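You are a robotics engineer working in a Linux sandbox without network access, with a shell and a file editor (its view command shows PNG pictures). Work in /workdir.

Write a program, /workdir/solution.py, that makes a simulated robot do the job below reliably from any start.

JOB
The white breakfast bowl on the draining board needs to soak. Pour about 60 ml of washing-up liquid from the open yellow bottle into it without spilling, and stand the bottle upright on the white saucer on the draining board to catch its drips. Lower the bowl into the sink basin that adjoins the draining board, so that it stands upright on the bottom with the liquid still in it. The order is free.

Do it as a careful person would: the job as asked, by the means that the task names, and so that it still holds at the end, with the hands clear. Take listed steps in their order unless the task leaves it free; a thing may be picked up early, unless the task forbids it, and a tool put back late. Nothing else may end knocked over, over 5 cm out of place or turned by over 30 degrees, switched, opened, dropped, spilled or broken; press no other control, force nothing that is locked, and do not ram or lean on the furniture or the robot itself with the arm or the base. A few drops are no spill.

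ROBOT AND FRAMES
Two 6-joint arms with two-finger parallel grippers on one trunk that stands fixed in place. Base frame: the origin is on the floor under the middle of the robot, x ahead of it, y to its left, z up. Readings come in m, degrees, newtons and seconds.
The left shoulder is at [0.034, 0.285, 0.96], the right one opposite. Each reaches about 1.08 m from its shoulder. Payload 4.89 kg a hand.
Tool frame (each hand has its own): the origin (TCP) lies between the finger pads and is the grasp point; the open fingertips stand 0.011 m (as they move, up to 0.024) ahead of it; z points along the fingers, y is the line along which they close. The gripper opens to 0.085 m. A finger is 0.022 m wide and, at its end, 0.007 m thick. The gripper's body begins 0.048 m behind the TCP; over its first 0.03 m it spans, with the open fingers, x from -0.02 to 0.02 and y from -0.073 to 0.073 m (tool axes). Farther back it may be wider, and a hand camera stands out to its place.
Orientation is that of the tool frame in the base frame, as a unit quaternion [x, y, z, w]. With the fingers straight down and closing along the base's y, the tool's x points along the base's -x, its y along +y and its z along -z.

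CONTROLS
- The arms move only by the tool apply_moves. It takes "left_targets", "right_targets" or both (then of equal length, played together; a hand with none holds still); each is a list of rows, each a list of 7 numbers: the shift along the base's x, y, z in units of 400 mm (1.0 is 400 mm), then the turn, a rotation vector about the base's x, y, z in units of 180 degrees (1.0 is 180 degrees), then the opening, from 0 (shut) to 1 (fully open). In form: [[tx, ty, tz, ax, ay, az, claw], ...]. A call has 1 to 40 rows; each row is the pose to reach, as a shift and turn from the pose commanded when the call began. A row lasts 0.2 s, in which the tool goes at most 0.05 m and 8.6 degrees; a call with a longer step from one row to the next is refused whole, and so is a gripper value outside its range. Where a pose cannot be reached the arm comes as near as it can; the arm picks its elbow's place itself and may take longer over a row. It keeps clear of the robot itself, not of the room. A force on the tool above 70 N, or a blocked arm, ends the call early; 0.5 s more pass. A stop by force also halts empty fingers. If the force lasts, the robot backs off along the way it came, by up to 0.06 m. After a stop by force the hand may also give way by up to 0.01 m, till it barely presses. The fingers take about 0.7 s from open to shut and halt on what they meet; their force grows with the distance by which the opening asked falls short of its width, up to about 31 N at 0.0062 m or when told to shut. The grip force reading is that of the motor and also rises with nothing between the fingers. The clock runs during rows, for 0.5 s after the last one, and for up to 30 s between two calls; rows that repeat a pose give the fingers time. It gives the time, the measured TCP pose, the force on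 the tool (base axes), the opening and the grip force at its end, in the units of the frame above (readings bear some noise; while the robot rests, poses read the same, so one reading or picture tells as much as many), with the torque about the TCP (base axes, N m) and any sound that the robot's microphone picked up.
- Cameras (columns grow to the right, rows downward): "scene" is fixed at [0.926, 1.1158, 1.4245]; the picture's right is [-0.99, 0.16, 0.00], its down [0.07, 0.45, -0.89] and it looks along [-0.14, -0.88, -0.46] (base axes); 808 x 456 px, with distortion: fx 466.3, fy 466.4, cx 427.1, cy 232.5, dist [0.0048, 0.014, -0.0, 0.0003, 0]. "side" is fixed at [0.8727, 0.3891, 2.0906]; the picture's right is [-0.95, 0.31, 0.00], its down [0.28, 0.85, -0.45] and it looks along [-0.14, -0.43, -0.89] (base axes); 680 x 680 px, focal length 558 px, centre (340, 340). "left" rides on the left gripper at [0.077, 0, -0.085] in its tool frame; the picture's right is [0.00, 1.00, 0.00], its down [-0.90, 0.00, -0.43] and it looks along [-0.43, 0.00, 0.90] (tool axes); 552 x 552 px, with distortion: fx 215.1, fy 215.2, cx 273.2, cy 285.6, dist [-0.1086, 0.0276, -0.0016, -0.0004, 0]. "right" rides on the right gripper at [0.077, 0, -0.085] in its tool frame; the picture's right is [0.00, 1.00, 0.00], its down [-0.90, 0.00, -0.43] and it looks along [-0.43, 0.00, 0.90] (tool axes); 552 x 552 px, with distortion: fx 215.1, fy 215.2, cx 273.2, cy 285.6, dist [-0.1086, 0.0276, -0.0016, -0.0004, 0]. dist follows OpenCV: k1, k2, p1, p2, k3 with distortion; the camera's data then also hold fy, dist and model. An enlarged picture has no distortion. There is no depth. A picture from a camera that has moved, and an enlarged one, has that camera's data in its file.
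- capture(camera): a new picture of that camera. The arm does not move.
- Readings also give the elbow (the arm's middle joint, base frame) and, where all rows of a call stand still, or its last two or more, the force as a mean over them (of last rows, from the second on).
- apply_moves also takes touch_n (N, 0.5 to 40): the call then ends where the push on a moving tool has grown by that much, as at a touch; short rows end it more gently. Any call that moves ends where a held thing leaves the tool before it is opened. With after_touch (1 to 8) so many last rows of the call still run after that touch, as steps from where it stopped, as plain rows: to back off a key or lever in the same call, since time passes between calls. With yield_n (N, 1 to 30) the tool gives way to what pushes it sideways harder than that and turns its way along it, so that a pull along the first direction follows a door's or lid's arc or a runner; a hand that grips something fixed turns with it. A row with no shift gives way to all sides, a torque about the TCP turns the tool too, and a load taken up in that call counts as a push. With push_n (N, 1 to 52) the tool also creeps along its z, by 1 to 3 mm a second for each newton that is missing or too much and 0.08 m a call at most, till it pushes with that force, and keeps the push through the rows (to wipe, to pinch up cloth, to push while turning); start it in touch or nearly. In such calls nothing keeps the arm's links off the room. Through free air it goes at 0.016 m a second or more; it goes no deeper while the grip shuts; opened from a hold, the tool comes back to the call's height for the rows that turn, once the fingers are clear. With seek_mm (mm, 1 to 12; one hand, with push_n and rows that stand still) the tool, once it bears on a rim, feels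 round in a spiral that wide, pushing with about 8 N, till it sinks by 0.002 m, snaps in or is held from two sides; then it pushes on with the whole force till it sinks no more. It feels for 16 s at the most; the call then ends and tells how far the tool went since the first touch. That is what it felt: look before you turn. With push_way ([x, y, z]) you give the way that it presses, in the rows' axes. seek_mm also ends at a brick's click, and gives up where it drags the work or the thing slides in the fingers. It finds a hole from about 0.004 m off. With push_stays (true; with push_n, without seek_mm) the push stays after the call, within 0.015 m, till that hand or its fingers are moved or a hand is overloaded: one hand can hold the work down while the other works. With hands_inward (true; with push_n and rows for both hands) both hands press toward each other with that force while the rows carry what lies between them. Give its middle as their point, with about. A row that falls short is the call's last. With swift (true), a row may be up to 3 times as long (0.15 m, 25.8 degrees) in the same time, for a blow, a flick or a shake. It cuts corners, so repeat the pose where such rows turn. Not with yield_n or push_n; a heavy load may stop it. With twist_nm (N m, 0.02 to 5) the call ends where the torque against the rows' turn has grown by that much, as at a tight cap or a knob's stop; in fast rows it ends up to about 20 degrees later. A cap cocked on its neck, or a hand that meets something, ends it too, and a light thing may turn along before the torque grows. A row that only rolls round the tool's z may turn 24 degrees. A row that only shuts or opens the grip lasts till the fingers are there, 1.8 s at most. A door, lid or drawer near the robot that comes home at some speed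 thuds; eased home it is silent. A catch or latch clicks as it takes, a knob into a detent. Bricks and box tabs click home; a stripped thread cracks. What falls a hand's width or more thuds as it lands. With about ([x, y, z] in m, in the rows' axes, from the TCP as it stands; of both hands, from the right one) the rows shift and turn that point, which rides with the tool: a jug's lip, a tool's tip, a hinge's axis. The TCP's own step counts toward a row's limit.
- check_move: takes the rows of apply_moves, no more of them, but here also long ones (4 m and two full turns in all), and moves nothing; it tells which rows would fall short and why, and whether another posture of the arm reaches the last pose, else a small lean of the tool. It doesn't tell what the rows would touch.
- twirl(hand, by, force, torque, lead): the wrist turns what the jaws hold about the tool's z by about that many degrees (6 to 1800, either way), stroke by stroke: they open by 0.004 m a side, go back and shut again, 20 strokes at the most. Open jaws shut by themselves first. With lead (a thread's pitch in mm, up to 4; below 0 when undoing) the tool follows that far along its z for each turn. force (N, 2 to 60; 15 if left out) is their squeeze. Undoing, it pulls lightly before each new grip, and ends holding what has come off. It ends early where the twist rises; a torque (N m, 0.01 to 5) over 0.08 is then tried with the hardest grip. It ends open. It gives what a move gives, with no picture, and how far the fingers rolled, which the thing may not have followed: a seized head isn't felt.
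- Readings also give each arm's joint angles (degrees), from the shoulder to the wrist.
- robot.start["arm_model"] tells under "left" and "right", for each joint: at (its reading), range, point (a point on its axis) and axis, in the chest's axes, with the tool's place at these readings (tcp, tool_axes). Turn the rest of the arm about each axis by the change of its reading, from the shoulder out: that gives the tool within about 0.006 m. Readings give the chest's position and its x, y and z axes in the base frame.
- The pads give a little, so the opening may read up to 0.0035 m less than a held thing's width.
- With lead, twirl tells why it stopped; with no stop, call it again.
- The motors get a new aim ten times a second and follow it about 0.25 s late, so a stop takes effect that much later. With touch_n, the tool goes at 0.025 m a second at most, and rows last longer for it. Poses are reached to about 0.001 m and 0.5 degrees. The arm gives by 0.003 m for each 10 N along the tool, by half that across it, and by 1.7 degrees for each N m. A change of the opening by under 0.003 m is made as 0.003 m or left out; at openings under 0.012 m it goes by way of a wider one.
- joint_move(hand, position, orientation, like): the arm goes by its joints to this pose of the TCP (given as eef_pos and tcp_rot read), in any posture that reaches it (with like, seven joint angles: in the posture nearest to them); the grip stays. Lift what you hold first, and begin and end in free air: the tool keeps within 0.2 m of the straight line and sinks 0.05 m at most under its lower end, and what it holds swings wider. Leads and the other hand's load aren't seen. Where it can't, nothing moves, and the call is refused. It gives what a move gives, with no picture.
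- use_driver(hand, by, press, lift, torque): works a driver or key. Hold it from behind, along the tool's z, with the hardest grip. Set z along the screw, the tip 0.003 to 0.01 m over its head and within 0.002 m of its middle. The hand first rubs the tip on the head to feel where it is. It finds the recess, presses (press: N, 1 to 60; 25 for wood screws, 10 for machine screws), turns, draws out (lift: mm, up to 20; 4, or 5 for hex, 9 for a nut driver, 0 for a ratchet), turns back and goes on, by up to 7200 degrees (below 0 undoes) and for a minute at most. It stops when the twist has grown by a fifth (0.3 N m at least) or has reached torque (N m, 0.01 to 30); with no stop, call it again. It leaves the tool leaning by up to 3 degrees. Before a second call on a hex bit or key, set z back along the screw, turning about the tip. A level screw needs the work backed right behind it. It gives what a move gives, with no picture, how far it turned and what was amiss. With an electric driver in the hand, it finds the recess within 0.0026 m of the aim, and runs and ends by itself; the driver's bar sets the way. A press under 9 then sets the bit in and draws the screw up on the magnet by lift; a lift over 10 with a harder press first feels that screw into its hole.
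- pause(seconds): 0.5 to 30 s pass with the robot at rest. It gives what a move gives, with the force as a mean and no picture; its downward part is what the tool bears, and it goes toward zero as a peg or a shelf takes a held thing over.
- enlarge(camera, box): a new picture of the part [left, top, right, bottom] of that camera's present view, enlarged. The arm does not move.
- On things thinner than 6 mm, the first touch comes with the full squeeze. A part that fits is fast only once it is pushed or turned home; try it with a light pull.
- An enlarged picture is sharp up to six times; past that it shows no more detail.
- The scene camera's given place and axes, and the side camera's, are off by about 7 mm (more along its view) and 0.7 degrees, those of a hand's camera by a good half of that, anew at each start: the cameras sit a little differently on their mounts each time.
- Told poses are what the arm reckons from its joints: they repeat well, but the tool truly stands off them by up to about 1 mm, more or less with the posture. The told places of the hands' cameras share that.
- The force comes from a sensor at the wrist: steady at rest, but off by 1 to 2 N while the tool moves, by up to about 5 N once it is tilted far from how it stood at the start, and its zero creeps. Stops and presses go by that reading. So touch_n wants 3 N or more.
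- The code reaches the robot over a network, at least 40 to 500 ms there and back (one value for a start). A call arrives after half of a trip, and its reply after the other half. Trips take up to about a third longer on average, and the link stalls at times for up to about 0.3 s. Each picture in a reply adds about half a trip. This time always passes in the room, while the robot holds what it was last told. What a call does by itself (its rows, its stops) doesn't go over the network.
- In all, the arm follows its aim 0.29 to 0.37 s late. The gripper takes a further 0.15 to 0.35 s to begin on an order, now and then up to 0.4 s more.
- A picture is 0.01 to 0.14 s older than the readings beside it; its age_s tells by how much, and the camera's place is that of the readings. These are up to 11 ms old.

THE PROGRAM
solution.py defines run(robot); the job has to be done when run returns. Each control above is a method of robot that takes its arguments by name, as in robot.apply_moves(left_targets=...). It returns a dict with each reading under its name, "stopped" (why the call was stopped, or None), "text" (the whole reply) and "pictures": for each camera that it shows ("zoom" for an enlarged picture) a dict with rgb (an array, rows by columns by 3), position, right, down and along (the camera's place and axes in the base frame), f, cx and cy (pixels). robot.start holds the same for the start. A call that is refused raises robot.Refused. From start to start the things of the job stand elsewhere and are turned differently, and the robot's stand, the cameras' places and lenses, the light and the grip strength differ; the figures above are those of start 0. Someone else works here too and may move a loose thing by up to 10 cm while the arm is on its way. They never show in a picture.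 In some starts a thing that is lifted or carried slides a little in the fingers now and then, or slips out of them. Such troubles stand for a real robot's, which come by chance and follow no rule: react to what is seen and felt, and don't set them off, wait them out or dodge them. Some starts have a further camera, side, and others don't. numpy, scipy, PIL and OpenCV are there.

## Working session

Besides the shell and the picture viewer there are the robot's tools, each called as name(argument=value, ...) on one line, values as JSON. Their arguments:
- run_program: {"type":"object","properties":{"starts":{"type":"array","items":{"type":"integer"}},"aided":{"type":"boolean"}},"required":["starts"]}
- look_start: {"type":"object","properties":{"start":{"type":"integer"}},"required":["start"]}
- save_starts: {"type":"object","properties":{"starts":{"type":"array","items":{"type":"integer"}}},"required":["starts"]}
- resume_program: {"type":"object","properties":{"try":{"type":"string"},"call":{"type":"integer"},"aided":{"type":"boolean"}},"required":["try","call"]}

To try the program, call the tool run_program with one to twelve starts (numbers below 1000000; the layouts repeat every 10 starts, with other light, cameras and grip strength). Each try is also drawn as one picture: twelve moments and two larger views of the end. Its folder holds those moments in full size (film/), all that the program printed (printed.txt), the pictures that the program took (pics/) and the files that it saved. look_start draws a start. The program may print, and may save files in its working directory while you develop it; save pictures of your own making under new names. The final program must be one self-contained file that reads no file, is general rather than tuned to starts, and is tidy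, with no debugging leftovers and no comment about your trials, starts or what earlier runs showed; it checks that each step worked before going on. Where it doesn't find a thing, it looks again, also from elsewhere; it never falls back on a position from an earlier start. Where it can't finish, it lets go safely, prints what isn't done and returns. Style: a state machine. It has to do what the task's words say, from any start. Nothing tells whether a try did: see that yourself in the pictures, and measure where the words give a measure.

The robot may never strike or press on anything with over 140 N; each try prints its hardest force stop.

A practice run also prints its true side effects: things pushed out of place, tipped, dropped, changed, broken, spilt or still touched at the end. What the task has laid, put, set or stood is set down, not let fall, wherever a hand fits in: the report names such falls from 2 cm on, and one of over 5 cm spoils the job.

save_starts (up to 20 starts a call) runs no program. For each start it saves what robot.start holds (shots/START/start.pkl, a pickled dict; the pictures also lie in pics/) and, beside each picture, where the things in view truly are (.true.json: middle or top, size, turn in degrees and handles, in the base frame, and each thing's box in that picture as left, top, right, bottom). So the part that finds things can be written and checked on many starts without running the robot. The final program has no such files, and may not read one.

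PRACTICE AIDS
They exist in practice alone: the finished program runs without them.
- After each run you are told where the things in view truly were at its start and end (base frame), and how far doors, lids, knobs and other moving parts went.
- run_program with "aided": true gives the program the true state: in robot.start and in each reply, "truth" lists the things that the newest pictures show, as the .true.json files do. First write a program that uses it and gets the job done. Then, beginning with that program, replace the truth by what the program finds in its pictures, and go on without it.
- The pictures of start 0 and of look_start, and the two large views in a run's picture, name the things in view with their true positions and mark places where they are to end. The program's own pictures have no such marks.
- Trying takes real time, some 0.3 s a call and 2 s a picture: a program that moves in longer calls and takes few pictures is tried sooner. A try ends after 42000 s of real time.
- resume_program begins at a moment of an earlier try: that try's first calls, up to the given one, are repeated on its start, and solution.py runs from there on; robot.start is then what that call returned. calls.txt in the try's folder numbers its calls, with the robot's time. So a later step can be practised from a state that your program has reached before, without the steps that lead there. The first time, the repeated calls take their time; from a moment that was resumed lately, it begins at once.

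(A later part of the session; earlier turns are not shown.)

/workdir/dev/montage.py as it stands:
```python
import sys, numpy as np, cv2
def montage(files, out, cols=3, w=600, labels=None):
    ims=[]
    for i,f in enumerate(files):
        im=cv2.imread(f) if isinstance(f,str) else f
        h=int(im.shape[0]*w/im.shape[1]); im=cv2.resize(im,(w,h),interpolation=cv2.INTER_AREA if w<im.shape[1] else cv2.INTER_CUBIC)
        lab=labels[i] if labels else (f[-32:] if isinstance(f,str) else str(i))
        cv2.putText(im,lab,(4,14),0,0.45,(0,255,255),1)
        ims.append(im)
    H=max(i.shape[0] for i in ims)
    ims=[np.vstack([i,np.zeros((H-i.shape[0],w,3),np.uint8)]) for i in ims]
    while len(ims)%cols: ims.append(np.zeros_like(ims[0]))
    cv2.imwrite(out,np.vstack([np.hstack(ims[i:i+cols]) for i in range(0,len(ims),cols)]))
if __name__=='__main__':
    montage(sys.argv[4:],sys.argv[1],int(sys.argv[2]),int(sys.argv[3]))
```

```bash
cd /workdir && ls -la . src dev && cat src/00_head.py src/10_geometry.py src/20_views.py
```

```text
.:
total 52
drwxr-xr-x  9 agent agent  4096 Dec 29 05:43 .
drwxr-xr-x 22 root  root   4096 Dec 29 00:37 ..
drwxr-xr-x  2 agent agent  4096 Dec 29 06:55 dev
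drwxr-xr-x  2 agent agent  4096 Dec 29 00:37 pics
drwxr-xr-x 18 agent agent  4096 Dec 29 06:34 runs
drwxr-xr-x 42 agent agent  4096 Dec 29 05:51 shots
-rw-r--r--  1 agent agent 11268 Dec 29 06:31 solution.py
drwxr-xr-x  2 agent agent  4096 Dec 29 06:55 src
drwxr-xr-x  3 agent agent  4096 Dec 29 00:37 start0
drwxr-xr-x  2 agent agent  4096 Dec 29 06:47 view

dev:
total 128
drwxr-xr-x 2 agent agent 4096 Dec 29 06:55 .
drwxr-xr-x 9 agent agent 4096 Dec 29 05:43 ..
-rw-r--r-- 1 agent agent 1088 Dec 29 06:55 data.py
-rw-r--r-- 1 agent agent 1510 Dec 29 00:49 e1.py
-rw-r--r-- 1 agent agent 1793 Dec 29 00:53 e2.py
-rw-r--r-- 1 agent agent  970 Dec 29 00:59 e3.py
-rw-r--r-- 1 agent agent 3389 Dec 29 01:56 e4.py
-rw-r--r-- 1 agent agent 5682 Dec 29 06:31 e5.py
-rw-r--r-- 1 agent agent 4105 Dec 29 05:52 fing.pkl
-rw-r--r-- 1 agent agent 5586 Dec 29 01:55 lib0.py
-rw-r--r-- 1 agent agent  829 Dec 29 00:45 montage.py
-rw-r--r-- 1 agent agent 1405 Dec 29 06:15 pre.py
-rw-r--r-- 1 agent agent 2533 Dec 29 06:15 t_bowl.py
-rw-r--r-- 1 agent agent  501 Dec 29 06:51 t_dbg.py
-rw-r--r-- 1 agent agent  948 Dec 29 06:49 t_find.py
-rw-r--r-- 1 agent agent 2184 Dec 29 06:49 t_fine.py
-rw-r--r-- 1 agent agent 4331 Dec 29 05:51 t_fing.py
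-rw-r--r-- 1 agent agent 1173 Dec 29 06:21 t_flip.py
-rw-r--r-- 1 agent agent  703 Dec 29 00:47 t_kin.py
-rw-r--r-- 1 agent agent 1232 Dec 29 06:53 t_liq.py
-rw-r--r-- 1 agent agent  494 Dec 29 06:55 t_liq2.py
-rw-r--r-- 1 agent agent  289 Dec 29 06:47 t_m.py
-rw-r--r-- 1 agent agent  832 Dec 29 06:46 t_prof.py
-rw-r--r-- 1 agent agent 2175 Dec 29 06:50 t_prof2.py
-rw-r--r-- 1 agent agent  959 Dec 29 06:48 t_rect.py
-rw-r--r-- 1 agent agent 1121 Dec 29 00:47 t_shelf.py
-rw-r--r-- 1 agent agent 1822 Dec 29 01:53 t_sink.py
-rw-r--r-- 1 agent agent  557 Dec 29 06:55 t_sink2.py

src:
total 36
drwxr-xr-x 2 agent agent 4096 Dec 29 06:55 .
drwxr-xr-x 9 agent agent 4096 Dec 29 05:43 ..
-rw-r--r-- 1 agent agent  930 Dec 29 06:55 00_head.py
-rw-r--r-- 1 agent agent 2406 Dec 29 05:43 10_geometry.py
-rw-r--r-- 1 agent agent 7662 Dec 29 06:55 20_views.py
-rw-r--r-- 1 agent agent 7343 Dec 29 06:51 30_things.py
-rw-r--r-- 1 agent agent 2226 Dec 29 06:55 40_liquid.py
"""Pour washing-up liquid into the bowl, stand the bottle on the saucer and lower the bowl into the basin."""

from dataclasses import dataclass
from typing import Callable

import cv2
import numpy as np
from scipy.ndimage import map_coordinates
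from scipy.optimize import least_squares
from scipy.spatial.transform import Rotation

# The gripper and its camera, in the tool frame (m).
OPEN = 0.085
LINK_HOLES = np.array([[0.0176, side * y, z] for side in (-1, 1) for y, z in ((0.0305, -0.0573), (0.0247, -0.0641))])

# The make of the things (m).
COUNTER_HEIGHT = 0.88
BASIN_HALF, BASIN_DEPTH = (0.25, 0.30), 0.32
BOTTLE_RADIUS, BOTTLE_HEIGHT, NECK_RADIUS = 0.039, 0.298, 0.0135
SHOULDER_HEIGHTS = (0.231, 0.272)
BOWL_RADIUS, BOWL_HEIGHT, BOWL_SLOPE = 0.0678, 0.064, 0.594
FLOOR_RADIUS, FLOOR_HEIGHT = 0.032, 0.0083  # the bowl's inner floor
FILM_DEPTH, GAUGE_DEPTH = 0.0025, 0.0145
SAUCER_RADIUS, SAUCER_HEIGHT = 0.068, 0.016


# ---------------------------------------------------------------- geometry

UP = np.array([0.0, 0.0, 1.0])


def unit(v):
    v = np.asarray(v, float)
    return v / np.linalg.norm(v, axis=-1, keepdims=True)


def level(v):
    """The horizontal part of v, as a unit vector."""
    return unit([v[0], v[1], 0.0])


def heading(degrees):
    return np.array([np.cos(np.radians(degrees)), np.sin(np.radians(degrees)), 0.0])


def turn(axis, degrees):
    return Rotation.from_rotvec(unit(axis) * np.radians(degrees)).as_matrix()


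def angle_between(a, b):
    return float(np.degrees(np.arccos(np.clip(unit(a) @ unit(b), -1, 1))))


def axes_from(z, x):
    """Rotation matrix with the given z axis, its x axis as near to x as can be."""
    z = unit(z)
    x = unit(np.asarray(x, float) - z * np.dot(x, z))
    return np.column_stack([x, np.cross(z, x), z])


@dataclass
class Pose:
    p: np.ndarray
    R: np.ndarray

    def __matmul__(self, other):
        return Pose(self.p + self.R @ other.p, self.R @ other.R)

    def inverse(self):
        return Pose(-self.R.T @ self.p, self.R.T)

    def carry(self, points):
        return np.asarray(points, float) @ self.R.T + self.p

    def shifted(self, by):
        return Pose(self.p + np.asarray(by, float), self.R)

    def nudged(self, d):
        """Shifted by d[:3] and turned by the rotation vector d[3:], both in its own axes."""
        return self @ Pose(np.asarray(d[:3]), Rotation.from_rotvec(d[3:6]).as_matrix())

    def toward(self, other, share):
        spin = Rotation.from_matrix(other.R @ self.R.T).as_rotvec()
        return Pose(self.p + share * (other.p - self.p), Rotation.from_rotvec(share * spin).as_matrix() @ self.R)

    def gap(self, other):
        """Distance (m) and angle (degrees) to another pose."""
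        spin = Rotation.from_matrix(other.R @ self.R.T).magnitude()
        return float(np.linalg.norm(other.p - self.p)), float(np.degrees(spin))

    @property
    def axis(self):
        return self.R[:, 2]


def standing_at(point):
    return Pose(np.asarray(point, float), np.eye(3))


def ring(radius, height=0.0, count=72):
    """Points on a level circle round the origin, and their outward directions."""
    a = np.linspace(0, 2 * np.pi, count, endpoint=False)
    outward = np.column_stack([np.cos(a), np.sin(a), np.zeros(count)])
    return outward * np.reshape(radius, (-1, 1)) + height * UP, outward


# ---------------------------------------------------------------- pictures

class View:
    """A picture together with the place and lens of its camera."""

    def __init__(self, picture, tool=None, mount=None, opening=OPEN):
        self.rgb = np.asarray(picture["rgb"], np.float32)
        self.focal = np.array([picture["f"], picture.get("fy", picture["f"])], float)
        self.centre = np.array([picture["cx"], picture["cy"]], float) - 0.5
        self.lens = np.array(picture.get("dist", np.zeros(5)), float)
        self.eye = Pose(np.array(picture["position"], float),
                        np.column_stack([picture["right"], picture["down"], picture["along"]]).astype(float))
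        self.tool, self.opening = tool, opening
        if mount is not None:
            self.eye = tool @ mount @ tool.inverse() @ self.eye
        self._maps = {}

    def project(self, points):
        local = (np.asarray(points, float) - self.eye.p) @ self.eye.R
        depth = local[..., 2]
        x, y = (np.clip(local[..., i] / np.maximum(depth, 1e-3), -4, 4) for i in (0, 1))
        k1, k2, p1, p2, k3 = self.lens
        r2 = x * x + y * y
        gain = 1 + r2 * (k1 + r2 * (k2 + r2 * k3))
        pixels = np.stack([x * gain + 2 * p1 * x * y + p2 * (r2 + 2 * x * x),
                           y * gain + p1 * (r2 + 2 * y * y) + 2 * p2 * x * y], -1) * self.focal + self.centre
        return np.where(depth[..., None] > 1e-3, pixels, -1e3)

    def shows(self, points):
        """Which points lie inside the picture and not behind the camera's own gripper."""
        points = np.asarray(points, float)
        pixels = self.project(points)
        seen = np.all((pixels > 2) & (pixels < np.array(self.rgb.shape[1::-1]) - 3), -1)
        if self.tool is not None:
            into_tool = self.tool.inverse()
            eye, local = into_tool.carry(self.eye.p), into_tool.carry(points)
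            gap, stretch = self.opening / 2, 0.013 * np.sqrt(max(0.0, 1 - self.opening / OPEN))
            for height in (0.019, 0.0, -0.012):
                share = (eye[0] - height) / np.maximum(eye[0] - local[..., 0], 1e-6)
                hit = eye + share[..., None] * (local - eye)
                across, ahead = np.abs(hit[..., 1]) - gap, hit[..., 2] - stretch
                finger = (across > -0.0035) & (across < 0.0155 - 0.8 * ahead) & (ahead < 0.015)
                link = (across > -0.0125) & (across < 0.05) & (ahead < -0.028)
                seen &= ~((finger | link | (ahead < -0.045)) & (share < 1))
        return seen

    def pixel_size(self, point):
        """Metres to a pixel at that point."""
        return float(np.linalg.norm(point - self.eye.p) / self.focal[0])

    def map(self, feature):
        if feature not in self._maps:
            self._maps[feature] = feature(cv2.GaussianBlur(self.rgb, (0, 0), 0.7) + 6).astype(np.float32)
        return self._maps[feature]

    def sample(self, feature, pixels):
        image = self.map(feature)
        flat = np.asarray(pixels).reshape(-1, 2)
        return map_coordinates(image, flat[:, ::-1].T, order=1, mode="nearest").reshape(pixels.shape[:-1])

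    def at(self, feature, points):
        return self.sample(feature, self.project(points))


def brightness(rgb):
    return np.log(rgb.mean(-1))


def darkness(rgb):
    return -brightness(rgb)


def whiteness(rgb):
    return np.log(rgb.min(-1))


def yellowness(rgb):
    red, green, blue = np.moveaxis(np.log(rgb), -1, 0)
    return green - blue - 2.0 * np.maximum(red - green, -0.05)


def blueness(rgb):
    return np.log(rgb[..., 2] / rgb[..., 0])


def redness(rgb):
    return rgb[..., 0]


def dark_spots(rgb):
    shade = brightness(rgb)
    return cv2.GaussianBlur(shade, (0, 0), 6) - cv2.GaussianBlur(shade, (0, 0), 2.5)


def softened(residuals):
    """Residuals whose squares grow only slowly for outliers."""
    return np.sign(residuals) * np.sqrt(np.log1p(residuals * residuals))


def trace_edges(view, feature, points, outward, reach, least):
    """Near each outline point, the place where the feature falls most steeply on the way out.

    Gives the pixels found, the picture's normals there, and which of them are clear edges."""
    pixels = view.project(points)
    sideways = unit(np.cross(points - view.eye.p, outward))
    tangent = unit(view.project(points + 1e-4 * sideways) - pixels + 1e-12)
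    normal = tangent[:, ::-1] * [1, -1]
    normal *= np.sign(np.sum((view.project(points + 1e-4 * outward) - pixels) * normal, 1))[:, None]
    half = max(2.5, reach / view.pixel_size(points.mean(0)))
    steps = np.arange(-half - 1.5, half + 1.51, 0.5)
    profile = sum(view.sample(feature, (pixels + along * tangent)[:, None] + steps[:, None] * normal[:, None])
                  for along in (-1, 0, 1)) / 3
    fall = profile[:, :-4] - profile[:, 4:]
    best = 1 + np.argmax(fall[:, 1:-1] * (1 - 0.4 * (steps[3:-3] / half) ** 2), 1)
    before, peak, after = (fall[np.arange(len(best)), best + k] for k in (-1, 0, 1))
    fine = np.clip(0.25 * (before - after) / np.minimum(before - 2 * peak + after, -1e-6), -0.5, 0.5)
    found = pixels + (steps[best + 2] + fine)[:, None] * normal
    return found, normal, (peak > least) & view.shows(points)


def pad_outline():
    """The edges of the light side faces of the open pads, in the tool frame."""
    points, outward = [], []
    for side in (-1, 1):
        for z in np.linspace(-0.023, 0.004, 10):
            points += [[0.011, side * 0.0441, z], [0.011, side * 0.0496, z]]
            outward += [[0, -side, 0], [0, side, 0]]
        for y in (0.0457, 0.0468, 0.048):
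            points.append([0.011, side * y, -0.0266])
            outward.append([0, 0, -1])
    return np.array(points), np.array(outward, float)


def calibrate_mount(picture, tool):
    """How a hand camera truly sits, from where the open gripper's pads and link holes show in its picture.

    Gives the correction in the tool frame, or None where the fingers are not recognised."""
    view = View(picture)
    told = view.eye = tool.inverse() @ view.eye
    pads, outward = pad_outline()
    steps = np.arange(-0.016, 0.0161, 0.001)
    shifts = np.stack(np.meshgrid(steps, steps, steps), -1).reshape(-1, 1, 3)
    score = np.clip(view.at(dark_spots, LINK_HOLES - shifts) / 0.12, -1, 1).mean(1)
    shifts = shifts[np.argsort(-score)[:1500]]
    stripes = view.at(brightness, pads - 0.0015 * outward - shifts) - view.at(brightness, pads + 0.0015 * outward - shifts)
    score = np.sort(score)[::-1][:1500] + np.clip(stripes / 0.3, -1, 1).mean(1)
    if score.max() < 1.1:
        return None
    leeway = np.array([0.0025, 0.0025, 0.005, 0.004, 0.004, 0.004])
    change = np.concatenate([shifts[score.argmax(), 0] @ told.R, np.zeros(3)]) / leeway
    window = np.stack(np.meshgrid(np.arange(-7, 8), np.arange(-7, 8)), -1).reshape(-1, 2)
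    for _ in range(2):
        view.eye = told.nudged(change * leeway)
        around = view.project(LINK_HOLES)[:, None] + window
        weight = view.sample(dark_spots, around)
        weight = np.maximum(weight - 0.5 * weight.max(1, keepdims=True), 1e-9)
        holes = np.sum(around * weight[..., None], 1) / weight.sum(1, keepdims=True)
        found, normal, clear = trace_edges(view, brightness, pads, outward, 0.0015, 0.08)

        def misses(scaled):
            view.eye = told.nudged(scaled * leeway)
            edges = np.sum((view.project(pads) - found) * normal, 1)[clear]
            return np.concatenate([softened(np.r_[(view.project(LINK_HOLES) - holes).ravel(), edges] / 0.7), scaled])

        change = least_squares(misses, change, diff_step=1e-4).x
    return told.nudged(change * leeway) @ told.inverse()
```

```bash
cd /workdir && cat src/30_things.py src/40_liquid.py
```

```text
# ---------------------------------------------------------------- things
# Each thing has a frame of its own: the origin in the middle of its foot, z up along its axis.

def flank(eye, low, high, count):
    """Outline points and normals of a round side between two (height, radius) pairs, seen from the eye."""
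    slope = (high[1] - low[1]) / (high[0] - low[0])
    cosine = (low[1] + slope * (eye[2] - low[0])) / max(np.hypot(eye[0], eye[1]), 1e-9)
    if abs(cosine) >= 1:
        return np.zeros((2, 0, 3))
    bearings = np.degrees(np.arctan2(eye[1], eye[0]) + np.array([-1, 1]) * np.arccos(cosine))
    return np.array([[radius * heading(bearing) + height * UP, unit(heading(bearing) - slope * UP)]
                     for bearing in bearings for height, radius in np.linspace(low, high, count)]).swapaxes(0, 1)


def brim(eye, height, radius, slope, facing, count):
    """Outline points and normals of the top (facing 1) or bottom (facing -1) edge of a round side."""
    points, radial = ring(radius, height, count)
    side = radial - slope * UP
    side_faces, end_faces = np.sum(side * (eye - points), 1), facing * (eye[2] - height)
    outward = unit(abs(end_faces) * side + np.abs(side_faces)[:, None] * facing * UP + 1e-12)
    return np.array([points, outward])[:, side_faces * end_faces < 0]


def bottle_outline(eye):
    """The stretch where the label may lie is left out."""
    return np.concatenate([brim(eye, 0.003, BOTTLE_RADIUS - 0.002, 0.0, -1, 20),
                           flank(eye, (0.012, BOTTLE_RADIUS), (0.042, BOTTLE_RADIUS), 5),
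                           flank(eye, (0.195, BOTTLE_RADIUS), (0.225, BOTTLE_RADIUS), 7),
                           flank(eye, (0.238, 0.0346), (0.263, 0.0193), 8),
                           flank(eye, (0.279, NECK_RADIUS), (0.294, NECK_RADIUS), 4),
                           brim(eye, BOTTLE_HEIGHT, NECK_RADIUS, 0.0, 1, 14)], 1)


def bowl_outline(eye):
    return np.concatenate([brim(eye, BOWL_HEIGHT, BOWL_RADIUS, BOWL_SLOPE, 1, 72),
                           flank(eye, (0.022, BOWL_RADIUS - BOWL_SLOPE * (BOWL_HEIGHT - 0.022)),
                                 (0.056, BOWL_RADIUS - BOWL_SLOPE * (BOWL_HEIGHT - 0.056)), 6)], 1)


def saucer_outline(eye):
    return brim(eye, SAUCER_HEIGHT, SAUCER_RADIUS, 1e3, 1, 60)


def basin_outline(eye):
    """The dark walls' upper edge, and their lower edge round the light floor."""
    points, outward = [], []
    for across, along in ((0, 1), (1, 0)):
        for side in (-1, 1):
            way = side * np.eye(3)[across]
            for share in np.linspace(-0.8, 0.8, 9):
                point = way * BASIN_HALF[across] + share * np.eye(3)[along] * BASIN_HALF[along]
                points += [point + BASIN_DEPTH * UP, point - 0.008 * way]
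                outward += [way, -way]
    return np.array([points, outward])


@dataclass(frozen=True)
class Shape:
    outline: Callable  # from the eye's place to outline points and normals, all in the thing's frame
    feature: Callable  # a quality of the pixels that falls on the way out over the outline
    contrast: float  # a plain fall of that quality
    margin: float  # how far the outline may be off while searching, m
    pivot: float  # the height of the point that is best known when the thing leans, m
    leeway: tuple  # the expected error of a rough place (m) and lean (radians)


BOTTLE = Shape(bottle_outline, yellowness, 0.3, 0.014, 0.18, (0.02, 0.02, 0.003, 0.06, 0.06, 0))
BOWL = Shape(bowl_outline, whiteness, 0.4, 0.008, BOWL_HEIGHT, (0.02, 0.02, 0.002, 0.03, 0.03, 0))
SAUCER = Shape(saucer_outline, whiteness, 0.4, 0.007, SAUCER_HEIGHT, (0.02, 0.02, 0.0015, 0.03, 0.03, 0))
BASIN = Shape(basin_outline, darkness, 0.5, 0.02, BASIN_DEPTH, (0.03, 0.03, 0.004, 0, 0, 0.03))


@dataclass
class Fit:
    pose: Pose
    support: float  # the share of the visible outline that lies on edges
    visible: float  # the share of the outline that the best view shows

    @property
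    def sound(self):
        return self.support > 0.6 and self.visible > 0.35


def fit_outline(shape, views, guess, leeway=None, reach=None):
    """Move a thing's pose from its guess till the outline that it casts lies on the pictures' edges."""
    leeway = np.array(shape.leeway if leeway is None else leeway, float)
    pivot = standing_at(shape.pivot * UP)

    def moved(scaled):
        return (guess @ pivot).nudged(scaled * leeway) @ pivot.inverse()

    def misses(scaled):
        trial = moved(scaled)
        return np.concatenate([np.sum((view.project(trial.carry(points)) - found) * normal, 1) / slack
                               for view, points, found, normal, slack in edges])

    change = np.zeros(6)
    for span in (reach or shape.margin) * np.array([1.2, 0.7, 0.35, 0.15]):
        pose, edges, shown = moved(change), [], []
        for view in views:
            points, outward = shape.outline(pose.inverse().carry(view.eye.p))
            found, normal, clear = trace_edges(view, shape.feature, pose.carry(points), outward @ pose.R.T,
                                               max(span, 0.002), 0.2 * shape.contrast)
            slack = max(0.6, max(0.2 * span, 0.0004) / view.pixel_size(pose.carry(pivot.p)))
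            edges.append((view, points[clear], found[clear], normal[clear], slack))
            shown.append(view.shows(pose.carry(points)))
        change = least_squares(lambda scaled: np.concatenate([softened(misses(scaled)), scaled]),
                               change, max_nfev=12, xtol=1e-3, ftol=1e-3, diff_step=1e-4).x
    support = np.sum(np.abs(misses(change)) < 2.5) / max(1, sum(np.sum(seen) for seen in shown))
    return Fit(moved(change), float(support), max(float(np.mean(seen)) for seen in shown))


def likely_places(shape, views, middle, half):
    """The places within half (x, y) of the middle where the pictures best show the thing's outline, upright."""
    step = shape.margin
    cell = np.stack(np.meshgrid(np.arange(-3.5, 4) * step, np.arange(-3.5, 4) * step, [0.0]), -1).reshape(-1, 1, 3)
    counts = np.ceil(np.asarray(half) / (4 * step)).astype(int)
    places, scores = [], []
    for index in np.ndindex(*counts):
        centre = middle + np.append((np.array(index) - (counts - 1) / 2) * 8 * step, 0.0)
        score = 0.0
        for view in views:
            points, outward = shape.outline(view.eye.p - centre)
            points = centre + cell + points
            fall = view.at(shape.feature, points - step * outward) - view.at(shape.feature, points + step * outward)
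            score += np.sum(np.clip(fall / shape.contrast, -0.5, 1) * view.shows(points), 1) / max(1, len(outward))
        places.append(centre + cell[:, 0])
        scores.append(score)
    places, scores = np.concatenate(places), np.concatenate(scores)
    for _ in range(4):
        best = places[scores.argmax()]
        yield best
        scores[np.linalg.norm(places - best, axis=1) < 4 * step] = -np.inf


def locate(shape, views, middle, half):
    """The pose of a standing thing in that area, or None."""
    fits = [fit_outline(shape, views, standing_at(place)) for place in likely_places(shape, views, middle, half)]
    fits = [fit for fit in fits if fit.sound and angle_between(fit.pose.axis, UP) < 10]
    return max(fits, key=lambda fit: fit.support * min(fit.visible, 0.8)) if fits else None
# ---------------------------------------------------------------- liquid

def bowl_volume(depth):
    """Millilitres in the bowl at that depth (m)."""
    top = FLOOR_RADIUS + BOWL_SLOPE * depth
    return 1e6 * np.pi * depth * (FLOOR_RADIUS ** 2 + FLOOR_RADIUS * top + top ** 2) / 3


def liquid_in_bowl(view, bowl):
    """Millilitres in the bowl, from the width of the blue pool between its sloping walls."""
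    floor = bowl.carry(FLOOR_HEIGHT * UP)
    dry = np.median(view.at(blueness, bowl.carry(ring(BOWL_RADIUS - 0.007, BOWL_HEIGHT - 0.007)[0])))
    disc = np.concatenate([ring(FLOOR_RADIUS * np.sqrt(share), 0.0, 24)[0] for share in np.arange(0.03, 0.8, 0.06)])
    wet = np.mean(view.at(blueness, floor + disc) > dry + 0.3)
    if wet < 0.9:
        return wet * bowl_volume(FILM_DEPTH)
    spokes, radii = ring(1.0, 0.0, 48)[0], np.arange(0.02, 0.06, 0.00025)
    red = view.at(redness, floor + GAUGE_DEPTH * UP + radii[:, None, None] * spokes)
    shore = radii[3:-3][np.argmax(red[6:] + red[5:-1] - red[1:-5] - red[:-6], 0), None] * spokes[:, :2]
    circle = np.array([0.0, 0.0, np.median(np.linalg.norm(shore, axis=1))])
    for slack in (0.002, 0.0005):
        circle = least_squares(lambda c: softened((np.linalg.norm(shore - c[:2], axis=1) - c[2]) / slack),
                               circle, x_scale=0.001, max_nfev=10).x
    over_floor = view.eye.p[2] - floor[2]
    over_gauge = over_floor - GAUGE_DEPTH
    depth = (circle[2] * over_floor - FLOOR_RADIUS * over_gauge) / (circle[2] + BOWL_SLOPE * over_gauge)
    return bowl_volume(max(depth, FILM_DEPTH))


def earliest_flow(weight):
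    """The least tilt (degrees) at which the bottle could run over, were all its weight (N) liquid."""
    across, height = np.meshgrid(np.arange(-0.04, 0.04, 0.001), np.arange(0.0005, BOTTLE_HEIGHT, 0.001))
    radius = np.interp(height, SHOULDER_HEIGHTS, (BOTTLE_RADIUS - 0.001, NECK_RADIUS - 0.001))
    millilitres = 2 * np.sqrt(np.maximum(radius ** 2 - across ** 2, 0))
    for tilt in range(30, 90):
        over_lip = (height - BOTTLE_HEIGHT) + (across + NECK_RADIUS) * np.tan(np.radians(tilt))
        if millilitres[over_lip < 0].sum() < weight / 0.00981:
            return float(tilt)
    return 90.0
```

```bash
cd /workdir && cat dev/lib0.py dev/e5.py; cat dev/data.py dev/pre.py
```

```text
import numpy as np, cv2, pickle, time
from scipy.spatial.transform import Rotation as Rot
np.set_printoptions(precision=4, suppress=True, linewidth=200)
UP=np.array([0,0,1.0])
def unit(v): v=np.asarray(v,float); return v/np.linalg.norm(v)
def rv(axis,deg): return Rot.from_rotvec(unit(axis)*np.radians(deg)).as_matrix()
def frame(z,x):
    z=unit(z); x=unit(np.asarray(x,float)-z*np.dot(x,z)); return np.column_stack([x,np.cross(z,x),z])
class Kin:
    def __init__(s,start,side):
        m=start['arm_model'][side]; C=np.array(start['chest axes']).T; c=np.array(start['chest position'])
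        s.at=np.array(m['at']); s.rng=np.array(m['range']); s.pt=np.array(m['point'])@C.T+c; s.ax=np.array(m['axis'])@C.T
        s.tcp=C@m['tcp']+c; s.R=C@np.array(m['tool_axes']).T
        s.idx=[i for i in range(7) if s.rng[i,1]>s.rng[i,0]]
    def fk(s,q):
        R=np.eye(3); t=np.zeros(3); pts=[]; axs=[]
        for i in s.idx:
            pts.append(R@s.pt[i]+t); axs.append(R@unit(s.ax[i]))
            Ri=rv(s.ax[i],q[i]-s.at[i]); t=R@(s.pt[i]-Ri@s.pt[i])+t; R=R@Ri
        return R@s.tcp+t,R@s.R,np.array(pts),np.array(axs)
    def ik(s,p,R,q0,n=60):
        q=np.array(q0,float)
        for _ in range(n):
            pp,RR,pts,axs=s.fk(q)
            e=np.r_[p-pp,0.3*Rot.from_matrix(R@RR.T).as_rotvec()]
            if np.linalg.norm(e)<1e-5: break
            J=np.vstack([np.cross(axs,pp-pts).T,0.3*axs.T])
            d=np.degrees(J.T@np.linalg.solve(J@J.T+1e-4*np.eye(6),e))
            d*=min(1,15/np.abs(d).max())
            q[s.idx]+=d; q=np.clip(q,s.rng[:,0],s.rng[:,1])
        return q,np.linalg.norm(e)
class Bot:
    def __init__(s,robot):
        s.r=robot; s.last=robot.start; s.cmd={}; s.claw={}; s.log=[]; s.truth=robot.start.get('truth')
        for h in('left','right'):
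            if h+'_eef_pos' in s.last: s.cmd[h]=s.meas(h); s.claw[h]=min(1,s.last[h+'_opening']/0.085)
    def meas(s,h): return np.array(s.last[h+'_eef_pos']),Rot.from_quat(s.last[h+'_tcp_rot']).as_matrix()
    def got(s,r,tag=''):
        if 'left_eef_pos' in r: s.last=r
        if r.get('truth'): s.truth=r['truth']
        s.log.append((tag,r)); 
        if r.get('stopped'): print('STOP',tag,r['stopped'])
        return r
    def path(s,h,poses,claw=None,**kw):
        if claw is not None: s.claw[h]=claw
        r=None
        for i in range(0,len(poses),40):
            p0,R0=s.cmd[h]; ch=poses[i:i+40]
            rows=[[*((p-p0)/0.4),*(Rot.from_matrix(R@R0.T).as_rotvec()/np.pi),s.claw[h]] for p,R in ch]
            r=s.got(s.r.apply_moves(**{h+'_targets':[[float(x) for x in row] for row in rows]},**kw),'move')
            if r['stopped']: s.cmd[h]=s.meas(h); return r
            s.cmd[h]=ch[-1]
        return r
    def line(s,a,b,v=0.04,w=7):
        (p0,R0),(p,R)=a,b; d=Rot.from_matrix(R@R0.T).as_rotvec()
        n=int(max(1,np.ceil(np.linalg.norm(p-p0)/v),np.ceil(np.degrees(np.linalg.norm(d))/w)))
        return [(p0+(p-p0)*k/n,Rot.from_rotvec(d*k/n).as_matrix()@R0) for k in range(1,n+1)]
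    def move(s,h,p=None,R=None,v=0.04,w=7,claw=None,**kw):
        p=s.cmd[h][0] if p is None else np.array(p,float); R=s.cmd[h][1] if R is None else R
        return s.path(h,s.line(s.cmd[h],(p,R),v,w),claw,**kw)
    def jmove(s,h,p,R,like=None):
        kw={} if like is None else {'like':[float(x) for x in like]}
        r=s.got(s.r.joint_move(hand=h,position=[float(x) for x in p],orientation=[float(x) for x in Rot.from_matrix(R).as_quat()],**kw),'jmove')
        s.cmd[h]=(np.array(p,float),R); return r
    def cap(s,c,tag=''): return s.got(s.r.capture(camera=c),'cap '+c+' '+tag)
    def pause(s,t): return s.got(s.r.pause(seconds=t),'pause')
    def thing(s,n):
        return [t for t in s.truth if n in t['name']][0]
    def dump(s,f='log.pkl'): pickle.dump(s.log,open(f,'wb'))
def pK(p): return np.array([[p['f'],0,p['cx']],[0,p.get('fy',p['f']),p['cy']],[0,0,1.0]]),np.array(p.get('dist',np.zeros(5)),float)
def pR(p): return np.array([p['right'],p['down'],p['along']],float)
def project(p,X):
    K,d=pK(p); X=(np.atleast_2d(X)-p['position'])@pR(p).T
    return cv2.projectPoints(X,np.zeros(3),np.zeros(3),K,d)[0].reshape(-1,2)
def rays(p,uv):
    K,d=pK(p); n=cv2.undistortPointsIter(np.array(uv,float).reshape(-1,1,2),K,d,None,None,(3,50,1e-9)).reshape(-1,2)
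    v=np.c_[n,np.ones(len(n))]@pR(p); return v/np.linalg.norm(v,axis=1)[:,None]
def triang(obs):
    A=np.zeros((3,3)); b=np.zeros(3)
    for p,uv,*off in obs:
        d=rays(p,[uv])[0]; M=np.eye(3)-np.outer(d,d); A+=M; b+=M@(p['position']-(off[0] if off else 0))
    return np.linalg.solve(A,b)
def onplane(p,uv,z):
    d=rays(p,uv); return p['position']+d*((z-p['position'][2])/d[:,2])[:,None]
def boxof(p,X,pad=0):
    uv=project(p,X); lo=uv.min(0)-pad; hi=uv.max(0)+pad; c=(lo+hi)/2; h=(hi-lo).max()/2
    H,W=p['rgb'].shape[:2]
    return [int(max(0,c[0]-h)),int(max(0,c[1]-h)),int(min(W,c[0]+h)),int(min(H,c[1]+h))]
def circle(c,r,n=24):
    a=np.linspace(0,2*np.pi,n,endpoint=False); return np.asarray(c)+r*np.c_[np.cos(a),np.sin(a),0*a]
CAMP=np.array([0.077,0,-0.085]); CAMR=np.array([[0,1,0],[-0.903,0,-0.4295],[-0.4295,0,0.903]])
def campic(b,h):
    p,R=b.meas(h); d=dict(f=215.1,fy=215.2,cx=273.2,cy=285.6,dist=[-0.1086,0.0276,-0.0016,-0.0004,0],rgb=np.zeros((552,552,3)))
    d['position']=p+R@CAMP; d['right'],d['down'],d['along']=CAMR@R.T; return d
def lookpose(cam,target,top,above=0):
    """camera at cam, target `above` degrees over the optical axis, picture top toward `top`"""
    a=unit(np.asarray(target)-cam); R=frame(a,top); R=R@rv([0,1,0],25.44-above)
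    return cam-R@CAMP,R
def run(robot):
    b=Bot(robot)
    KR=Kin(robot.start,'right'); KL=Kin(robot.start,'left')
    T0=time.time()
    def hd(a,pitch=0): a=np.radians(a); p=np.radians(pitch); return np.array([np.cos(a)*np.cos(p),np.sin(a)*np.cos(p),-np.sin(p)])
    def mv(h,p=None,R=None,**kw):
        r=b.move(h,p,R,**kw)
        if 'sound' in r['text'] or 'heard' in r['text']: print('SOUND',r['text'][-300:])
        e=np.linalg.norm(b.meas(h)[0]-b.cmd[h][0])
        if e>0.003: print('short',h,e,r['text'][:200])
        return r
    def cap(h,tag): b.pause(0.5); r=b.cap(h,tag); return r
    def th(n): return np.array(b.thing(n).get('centre',b.thing(n).get('top')))
    def zoom(h,c,r,tag): b.got(robot.enlarge(camera=h,box=boxof(campic(b,h),np.r_[circle(c,r)])),'zoom '+h+' '+tag)
    def F(h): return np.array(b.pause(1)[h+'_mean force'])
    try:
        b.log.append(('start',{k:v for k,v in robot.start.items() if k!='pictures'}))
        mv('right',[0.40,-0.62,1.24])
        R=frame(hd(0,0),UP); p=np.array([0.54,-0.42,1.23]); b.jmove('right',p,R,[-34,-27,0,118,0,-56,0])
        mv('right',[0.54,-0.40,1.21],frame(hd(8,12),UP))
        cap('right','survey')
        mv('left',*lookpose(np.array([0.72,0.50,1.26]),[0.86,0.30,0.88],[0,-1,0],15)); cap('left','basin')
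        mv('left',*lookpose(np.array([0.70,0.16,1.34]),[0.85,-0.20,0.9],[0,-1,0.5],10)); cap('left','survey')
        sink=th('sink bowl'); c=th('bottle'); sc=th('saucer'); bw=th('breakfast')
        zoom('left',sc,0.1,'saucer')
        a=np.degrees(np.arctan2(c[1]+0.42,c[0]-0.06)); R=frame(hd(a,-4),UP); g=np.array([c[0],c[1],1.03])
        mv('right',g-0.2*hd(a)+0.04*UP,R); cap('right','far'); 
        c2=th('bottle'); print('bottle moved',c2-c); g[:2]=c2[:2]
        mv('right',g-0.10*hd(a),R); cap('right','near')
        c3=th('bottle'); print('bottle moved',c3-c2,b.thing('bottle')); g[:2]=c3[:2]
        mv('right',g-0.10*hd(a),R); mv('right',g-0.004*hd(a),R,v=0.015); cap('right','around'); f0=F('right')
        r=mv('right',claw=0); print('grip',r['right_opening'],r['right_gripper_force'],b.thing('bottle'))
        mv('right',g+0.02*UP,v=0.008); f1=F('right'); print('lift',f1-f0,b.last['right_opening'],b.thing('bottle'))
        mv('right',g+0.10*UP,v=0.02); f2=F('right'); cap('right','held'); cap('left','held'); print('WEIGHT',f1-f0,f2-f0,b.thing('bottle'),b.meas('right')[0])
        bw=th('breakfast')
        mv('right',[bw[0],bw[1]-0.17,1.13],frame(hd(0,-4),UP),v=0.025)
        mv('left',*lookpose(bw+[-0.02,0.09,0.22],bw,[0,-1,0],10)); cap('left','watch'); zoom('left',th('breakfast')+0.03*UP,0.08,'bowl')
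        print('bowl moved',th('breakfast')-bw,b.thing('bottle'),b.meas('right')[0])
        keep=b.cmd['right']; bw=th('breakfast')
        mv('right',[bw[0],bw[1]-0.19,1.06],rv([-1,0,0],55)@frame(hd(0,-4),UP),v=0.02,w=5); cap('right','tilted'); b.cap('left','tilted'); print('tilted',b.thing('bottle'),b.meas('right')[0],b.last['right_ft_force'],b.last['right_ft_torque'])
        mv('right',*keep,v=0.02,w=5)
        sc=th('saucer'); a=np.degrees(np.arctan2(sc[1]+0.42,sc[0]-0.06)); R=frame(hd(a+7,-4),UP)
        mv('left',*lookpose(np.array([sc[0]-0.2,sc[1]+0.25,1.15]),sc+0.06*UP,[0,0,1],10)); cap('left','saucer')
        mv('right',[sc[0]-0.06*hd(a)[0],sc[1]-0.06*hd(a)[1],1.12],R,v=0.025); 
        s2=th('saucer'); print('saucer moved',s2-sc); sc=s2
        off=th('bottle')-b.meas('right')[0]; print('off',off)
        foot=np.array([sc[0],sc[1],0.889+0.149])-off
        mv('right',foot+0.02*UP,v=0.015); cap('left','over saucer'); f0=F('right')
        r=mv('right',foot-0.01*UP,v=0.003,touch_n=3); print('touch',r['stopped'],b.meas('right')[0]-foot,F('right')-f0,b.thing('bottle'))
        mv('right',claw=1); mv('right',b.cmd['right'][0]-0.12*hd(a+7),v=0.02); cap('right','placed'); cap('left','placed'); print('placed',b.thing('bottle'),b.thing('saucer'))
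        mv('right',[0.55,-0.45,1.15],frame(hd(15,15),UP))
        bw=th('breakfast'); 
        def grasp(c,phi):
            o=hd(phi); z=-o*0.512-UP*0.859
            return c+o*0.0623+UP*0.025,frame(z,np.cross(UP,o))
        phi=np.degrees(np.arctan2(0.42-bw[1],0.06-bw[0])); p,R=grasp(bw,phi)
        mv('left',p-0.10*R[:,2]+0.05*UP,R); cap('left','bowl far')
        bw2=th('breakfast'); print('bowl moved',bw2-bw); bw=bw2; p,R=grasp(bw,phi)
        mv('left',p-0.05*R[:,2],R,claw=0.45); cap('left','bowl near'); bw2=th('breakfast'); print('bowl moved',bw2-bw); bw=bw2; p,R=grasp(bw,phi); mv('left',p-0.05*R[:,2],R)
        mv('left',p,R,v=0.012); f0=F('left'); r=mv('left',claw=0); print('bowl grip',r['left_opening'],r['left_gripper_force'],F('left')-f0,b.thing('breakfast'))
        mv('left',p+0.06*UP,v=0.012); print('bowl lift',F('left')-f0,b.last['left_opening'],b.thing('breakfast'),bw); cap('left','bowl held'); cap('right','bowl held')
        goal=np.array([0.79,sink[1]-0.11,0.0]); P=[]
        for t in np.linspace(0,1,22)[1:]:
            c=bw+0.06*UP; c[:2]+=t*(goal-bw)[:2]; P.append(grasp(c,phi+t*(45-phi)))
        b.path('left',P); cap('left','over basin')
        goal[2]=0.592+0.03; mv('left',*grasp(goal,45),v=0.02); f0=F('left'); cap('left','in basin'); print('low',b.thing('breakfast'),goal,b.last['left_joint angles'])
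        goal[2]=0.58; r=mv('left',*grasp(goal,45),v=0.003,touch_n=3); print('touch',r['stopped'],b.meas('left')[0],F('left')-f0,b.last['left_ft_torque'],b.thing('breakfast'))
        mv('left',claw=0.4); p,R=b.cmd['left']; mv('left',p-0.04*R[:,2]+0.01*UP,v=0.01); print('released',b.thing('breakfast'))
        mv('left',[p[0],p[1]+0.03,1.0]); mv('left',claw=1); cap('left','end'); print('end',b.thing('breakfast'),'real',time.time()-T0)
    finally:
        b.dump()
exec(open('/workdir/dev/pre.py').read()); load('00','10','20','30','40')
RUNS=sorted(glob.glob('/workdir/runs/008_*')+glob.glob('/workdir/runs/009_*'))
def dataset(run):
    V=views_of(run); f=run+'/mounts.pkl'
    if not os.path.exists(f):
        M={}
        for h in('left','right'):
            ms=[calibrate_mount(p,toolpose(last,h)) for tag,c,p,last,tr in V if c==h and last[h+'_opening']>0.084][:3]
            print(run,h,[None if m is None else ((m.carry([0.077,0,-0.085])-[0.077,0,-0.085])*1e3).round(1) for m in ms])
            m=[m for m in ms if m is not None][0]; M[h]=(m.p,m.R)
        pickle.dump(M,open(f,'wb'))
    M={h:Pose(*m) for h,m in pickle.load(open(f,'rb')).items()}
    out={}; truth={}
    for tag,c,p,last,tr in V:
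        w=tag.split(); h=w[1]
        for t in tr or []: truth[t['name']]=t
        v=View(p,toolpose(last,h),M[h],last[h+'_opening']); v.truth=dict(truth); v.read=last
        out[('z' if w[0]=='zoom' else '')+h[0]+' '+' '.join(w[2:])]=v
    return out
BOT,BWL,SAU,SINK='washing-up liquid bottle','breakfast bowl','saucer','right sink bowl'
import pickle,glob,json,sys,time,os
from dataclasses import dataclass
import cv2, numpy as np
from scipy.optimize import least_squares
from scipy.spatial.transform import Rotation
np.set_printoptions(precision=4, suppress=True, linewidth=200)
sys.path.insert(0,'/workdir/dev')
from montage import montage
from scipy.ndimage import map_coordinates
def load(*names):
    for n in names: exec(open(glob.glob(f'/workdir/src/{n}_*.py')[0]).read(),sys._getframe(1).f_globals)
def toolpose(r,h): return Pose(np.array(r[h+'_eef_pos']),Rotation.from_quat(r[h+'_tcp_rot']).as_matrix())
def draw(view,pts,scale=2,gamma=0.8,crop=None,cols=((0,0,255),(0,255,0),(255,0,255),(255,255,0))):
    im=(255*(np.clip(view.rgb[...,::-1],0,255)/255.)**gamma).astype(np.uint8); im=cv2.resize(im,None,fx=scale,fy=scale,interpolation=cv2.INTER_CUBIC)
    for k,P in enumerate(pts):
        for u,ok in zip(view.project(P),view.shows(P)):
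            if ok: cv2.circle(im,tuple(np.round((u+0.5)*scale-0.5).astype(int)),1,cols[k%len(cols)],-1)
    return im if crop is None else im[crop[1]*scale:crop[3]*scale,crop[0]*scale:crop[2]*scale]
def views_of(run):
    """tagged, calibrated views from a log"""
    L=pickle.load(open(run+'/log.pkl','rb')); out=[]; last=None
    for tag,r in L:
        if 'left_eef_pos' in r: last=r
        for c,p in r.get('pictures',{}).items(): out.append((tag,c,p,last,r.get('truth')))
    return out
```

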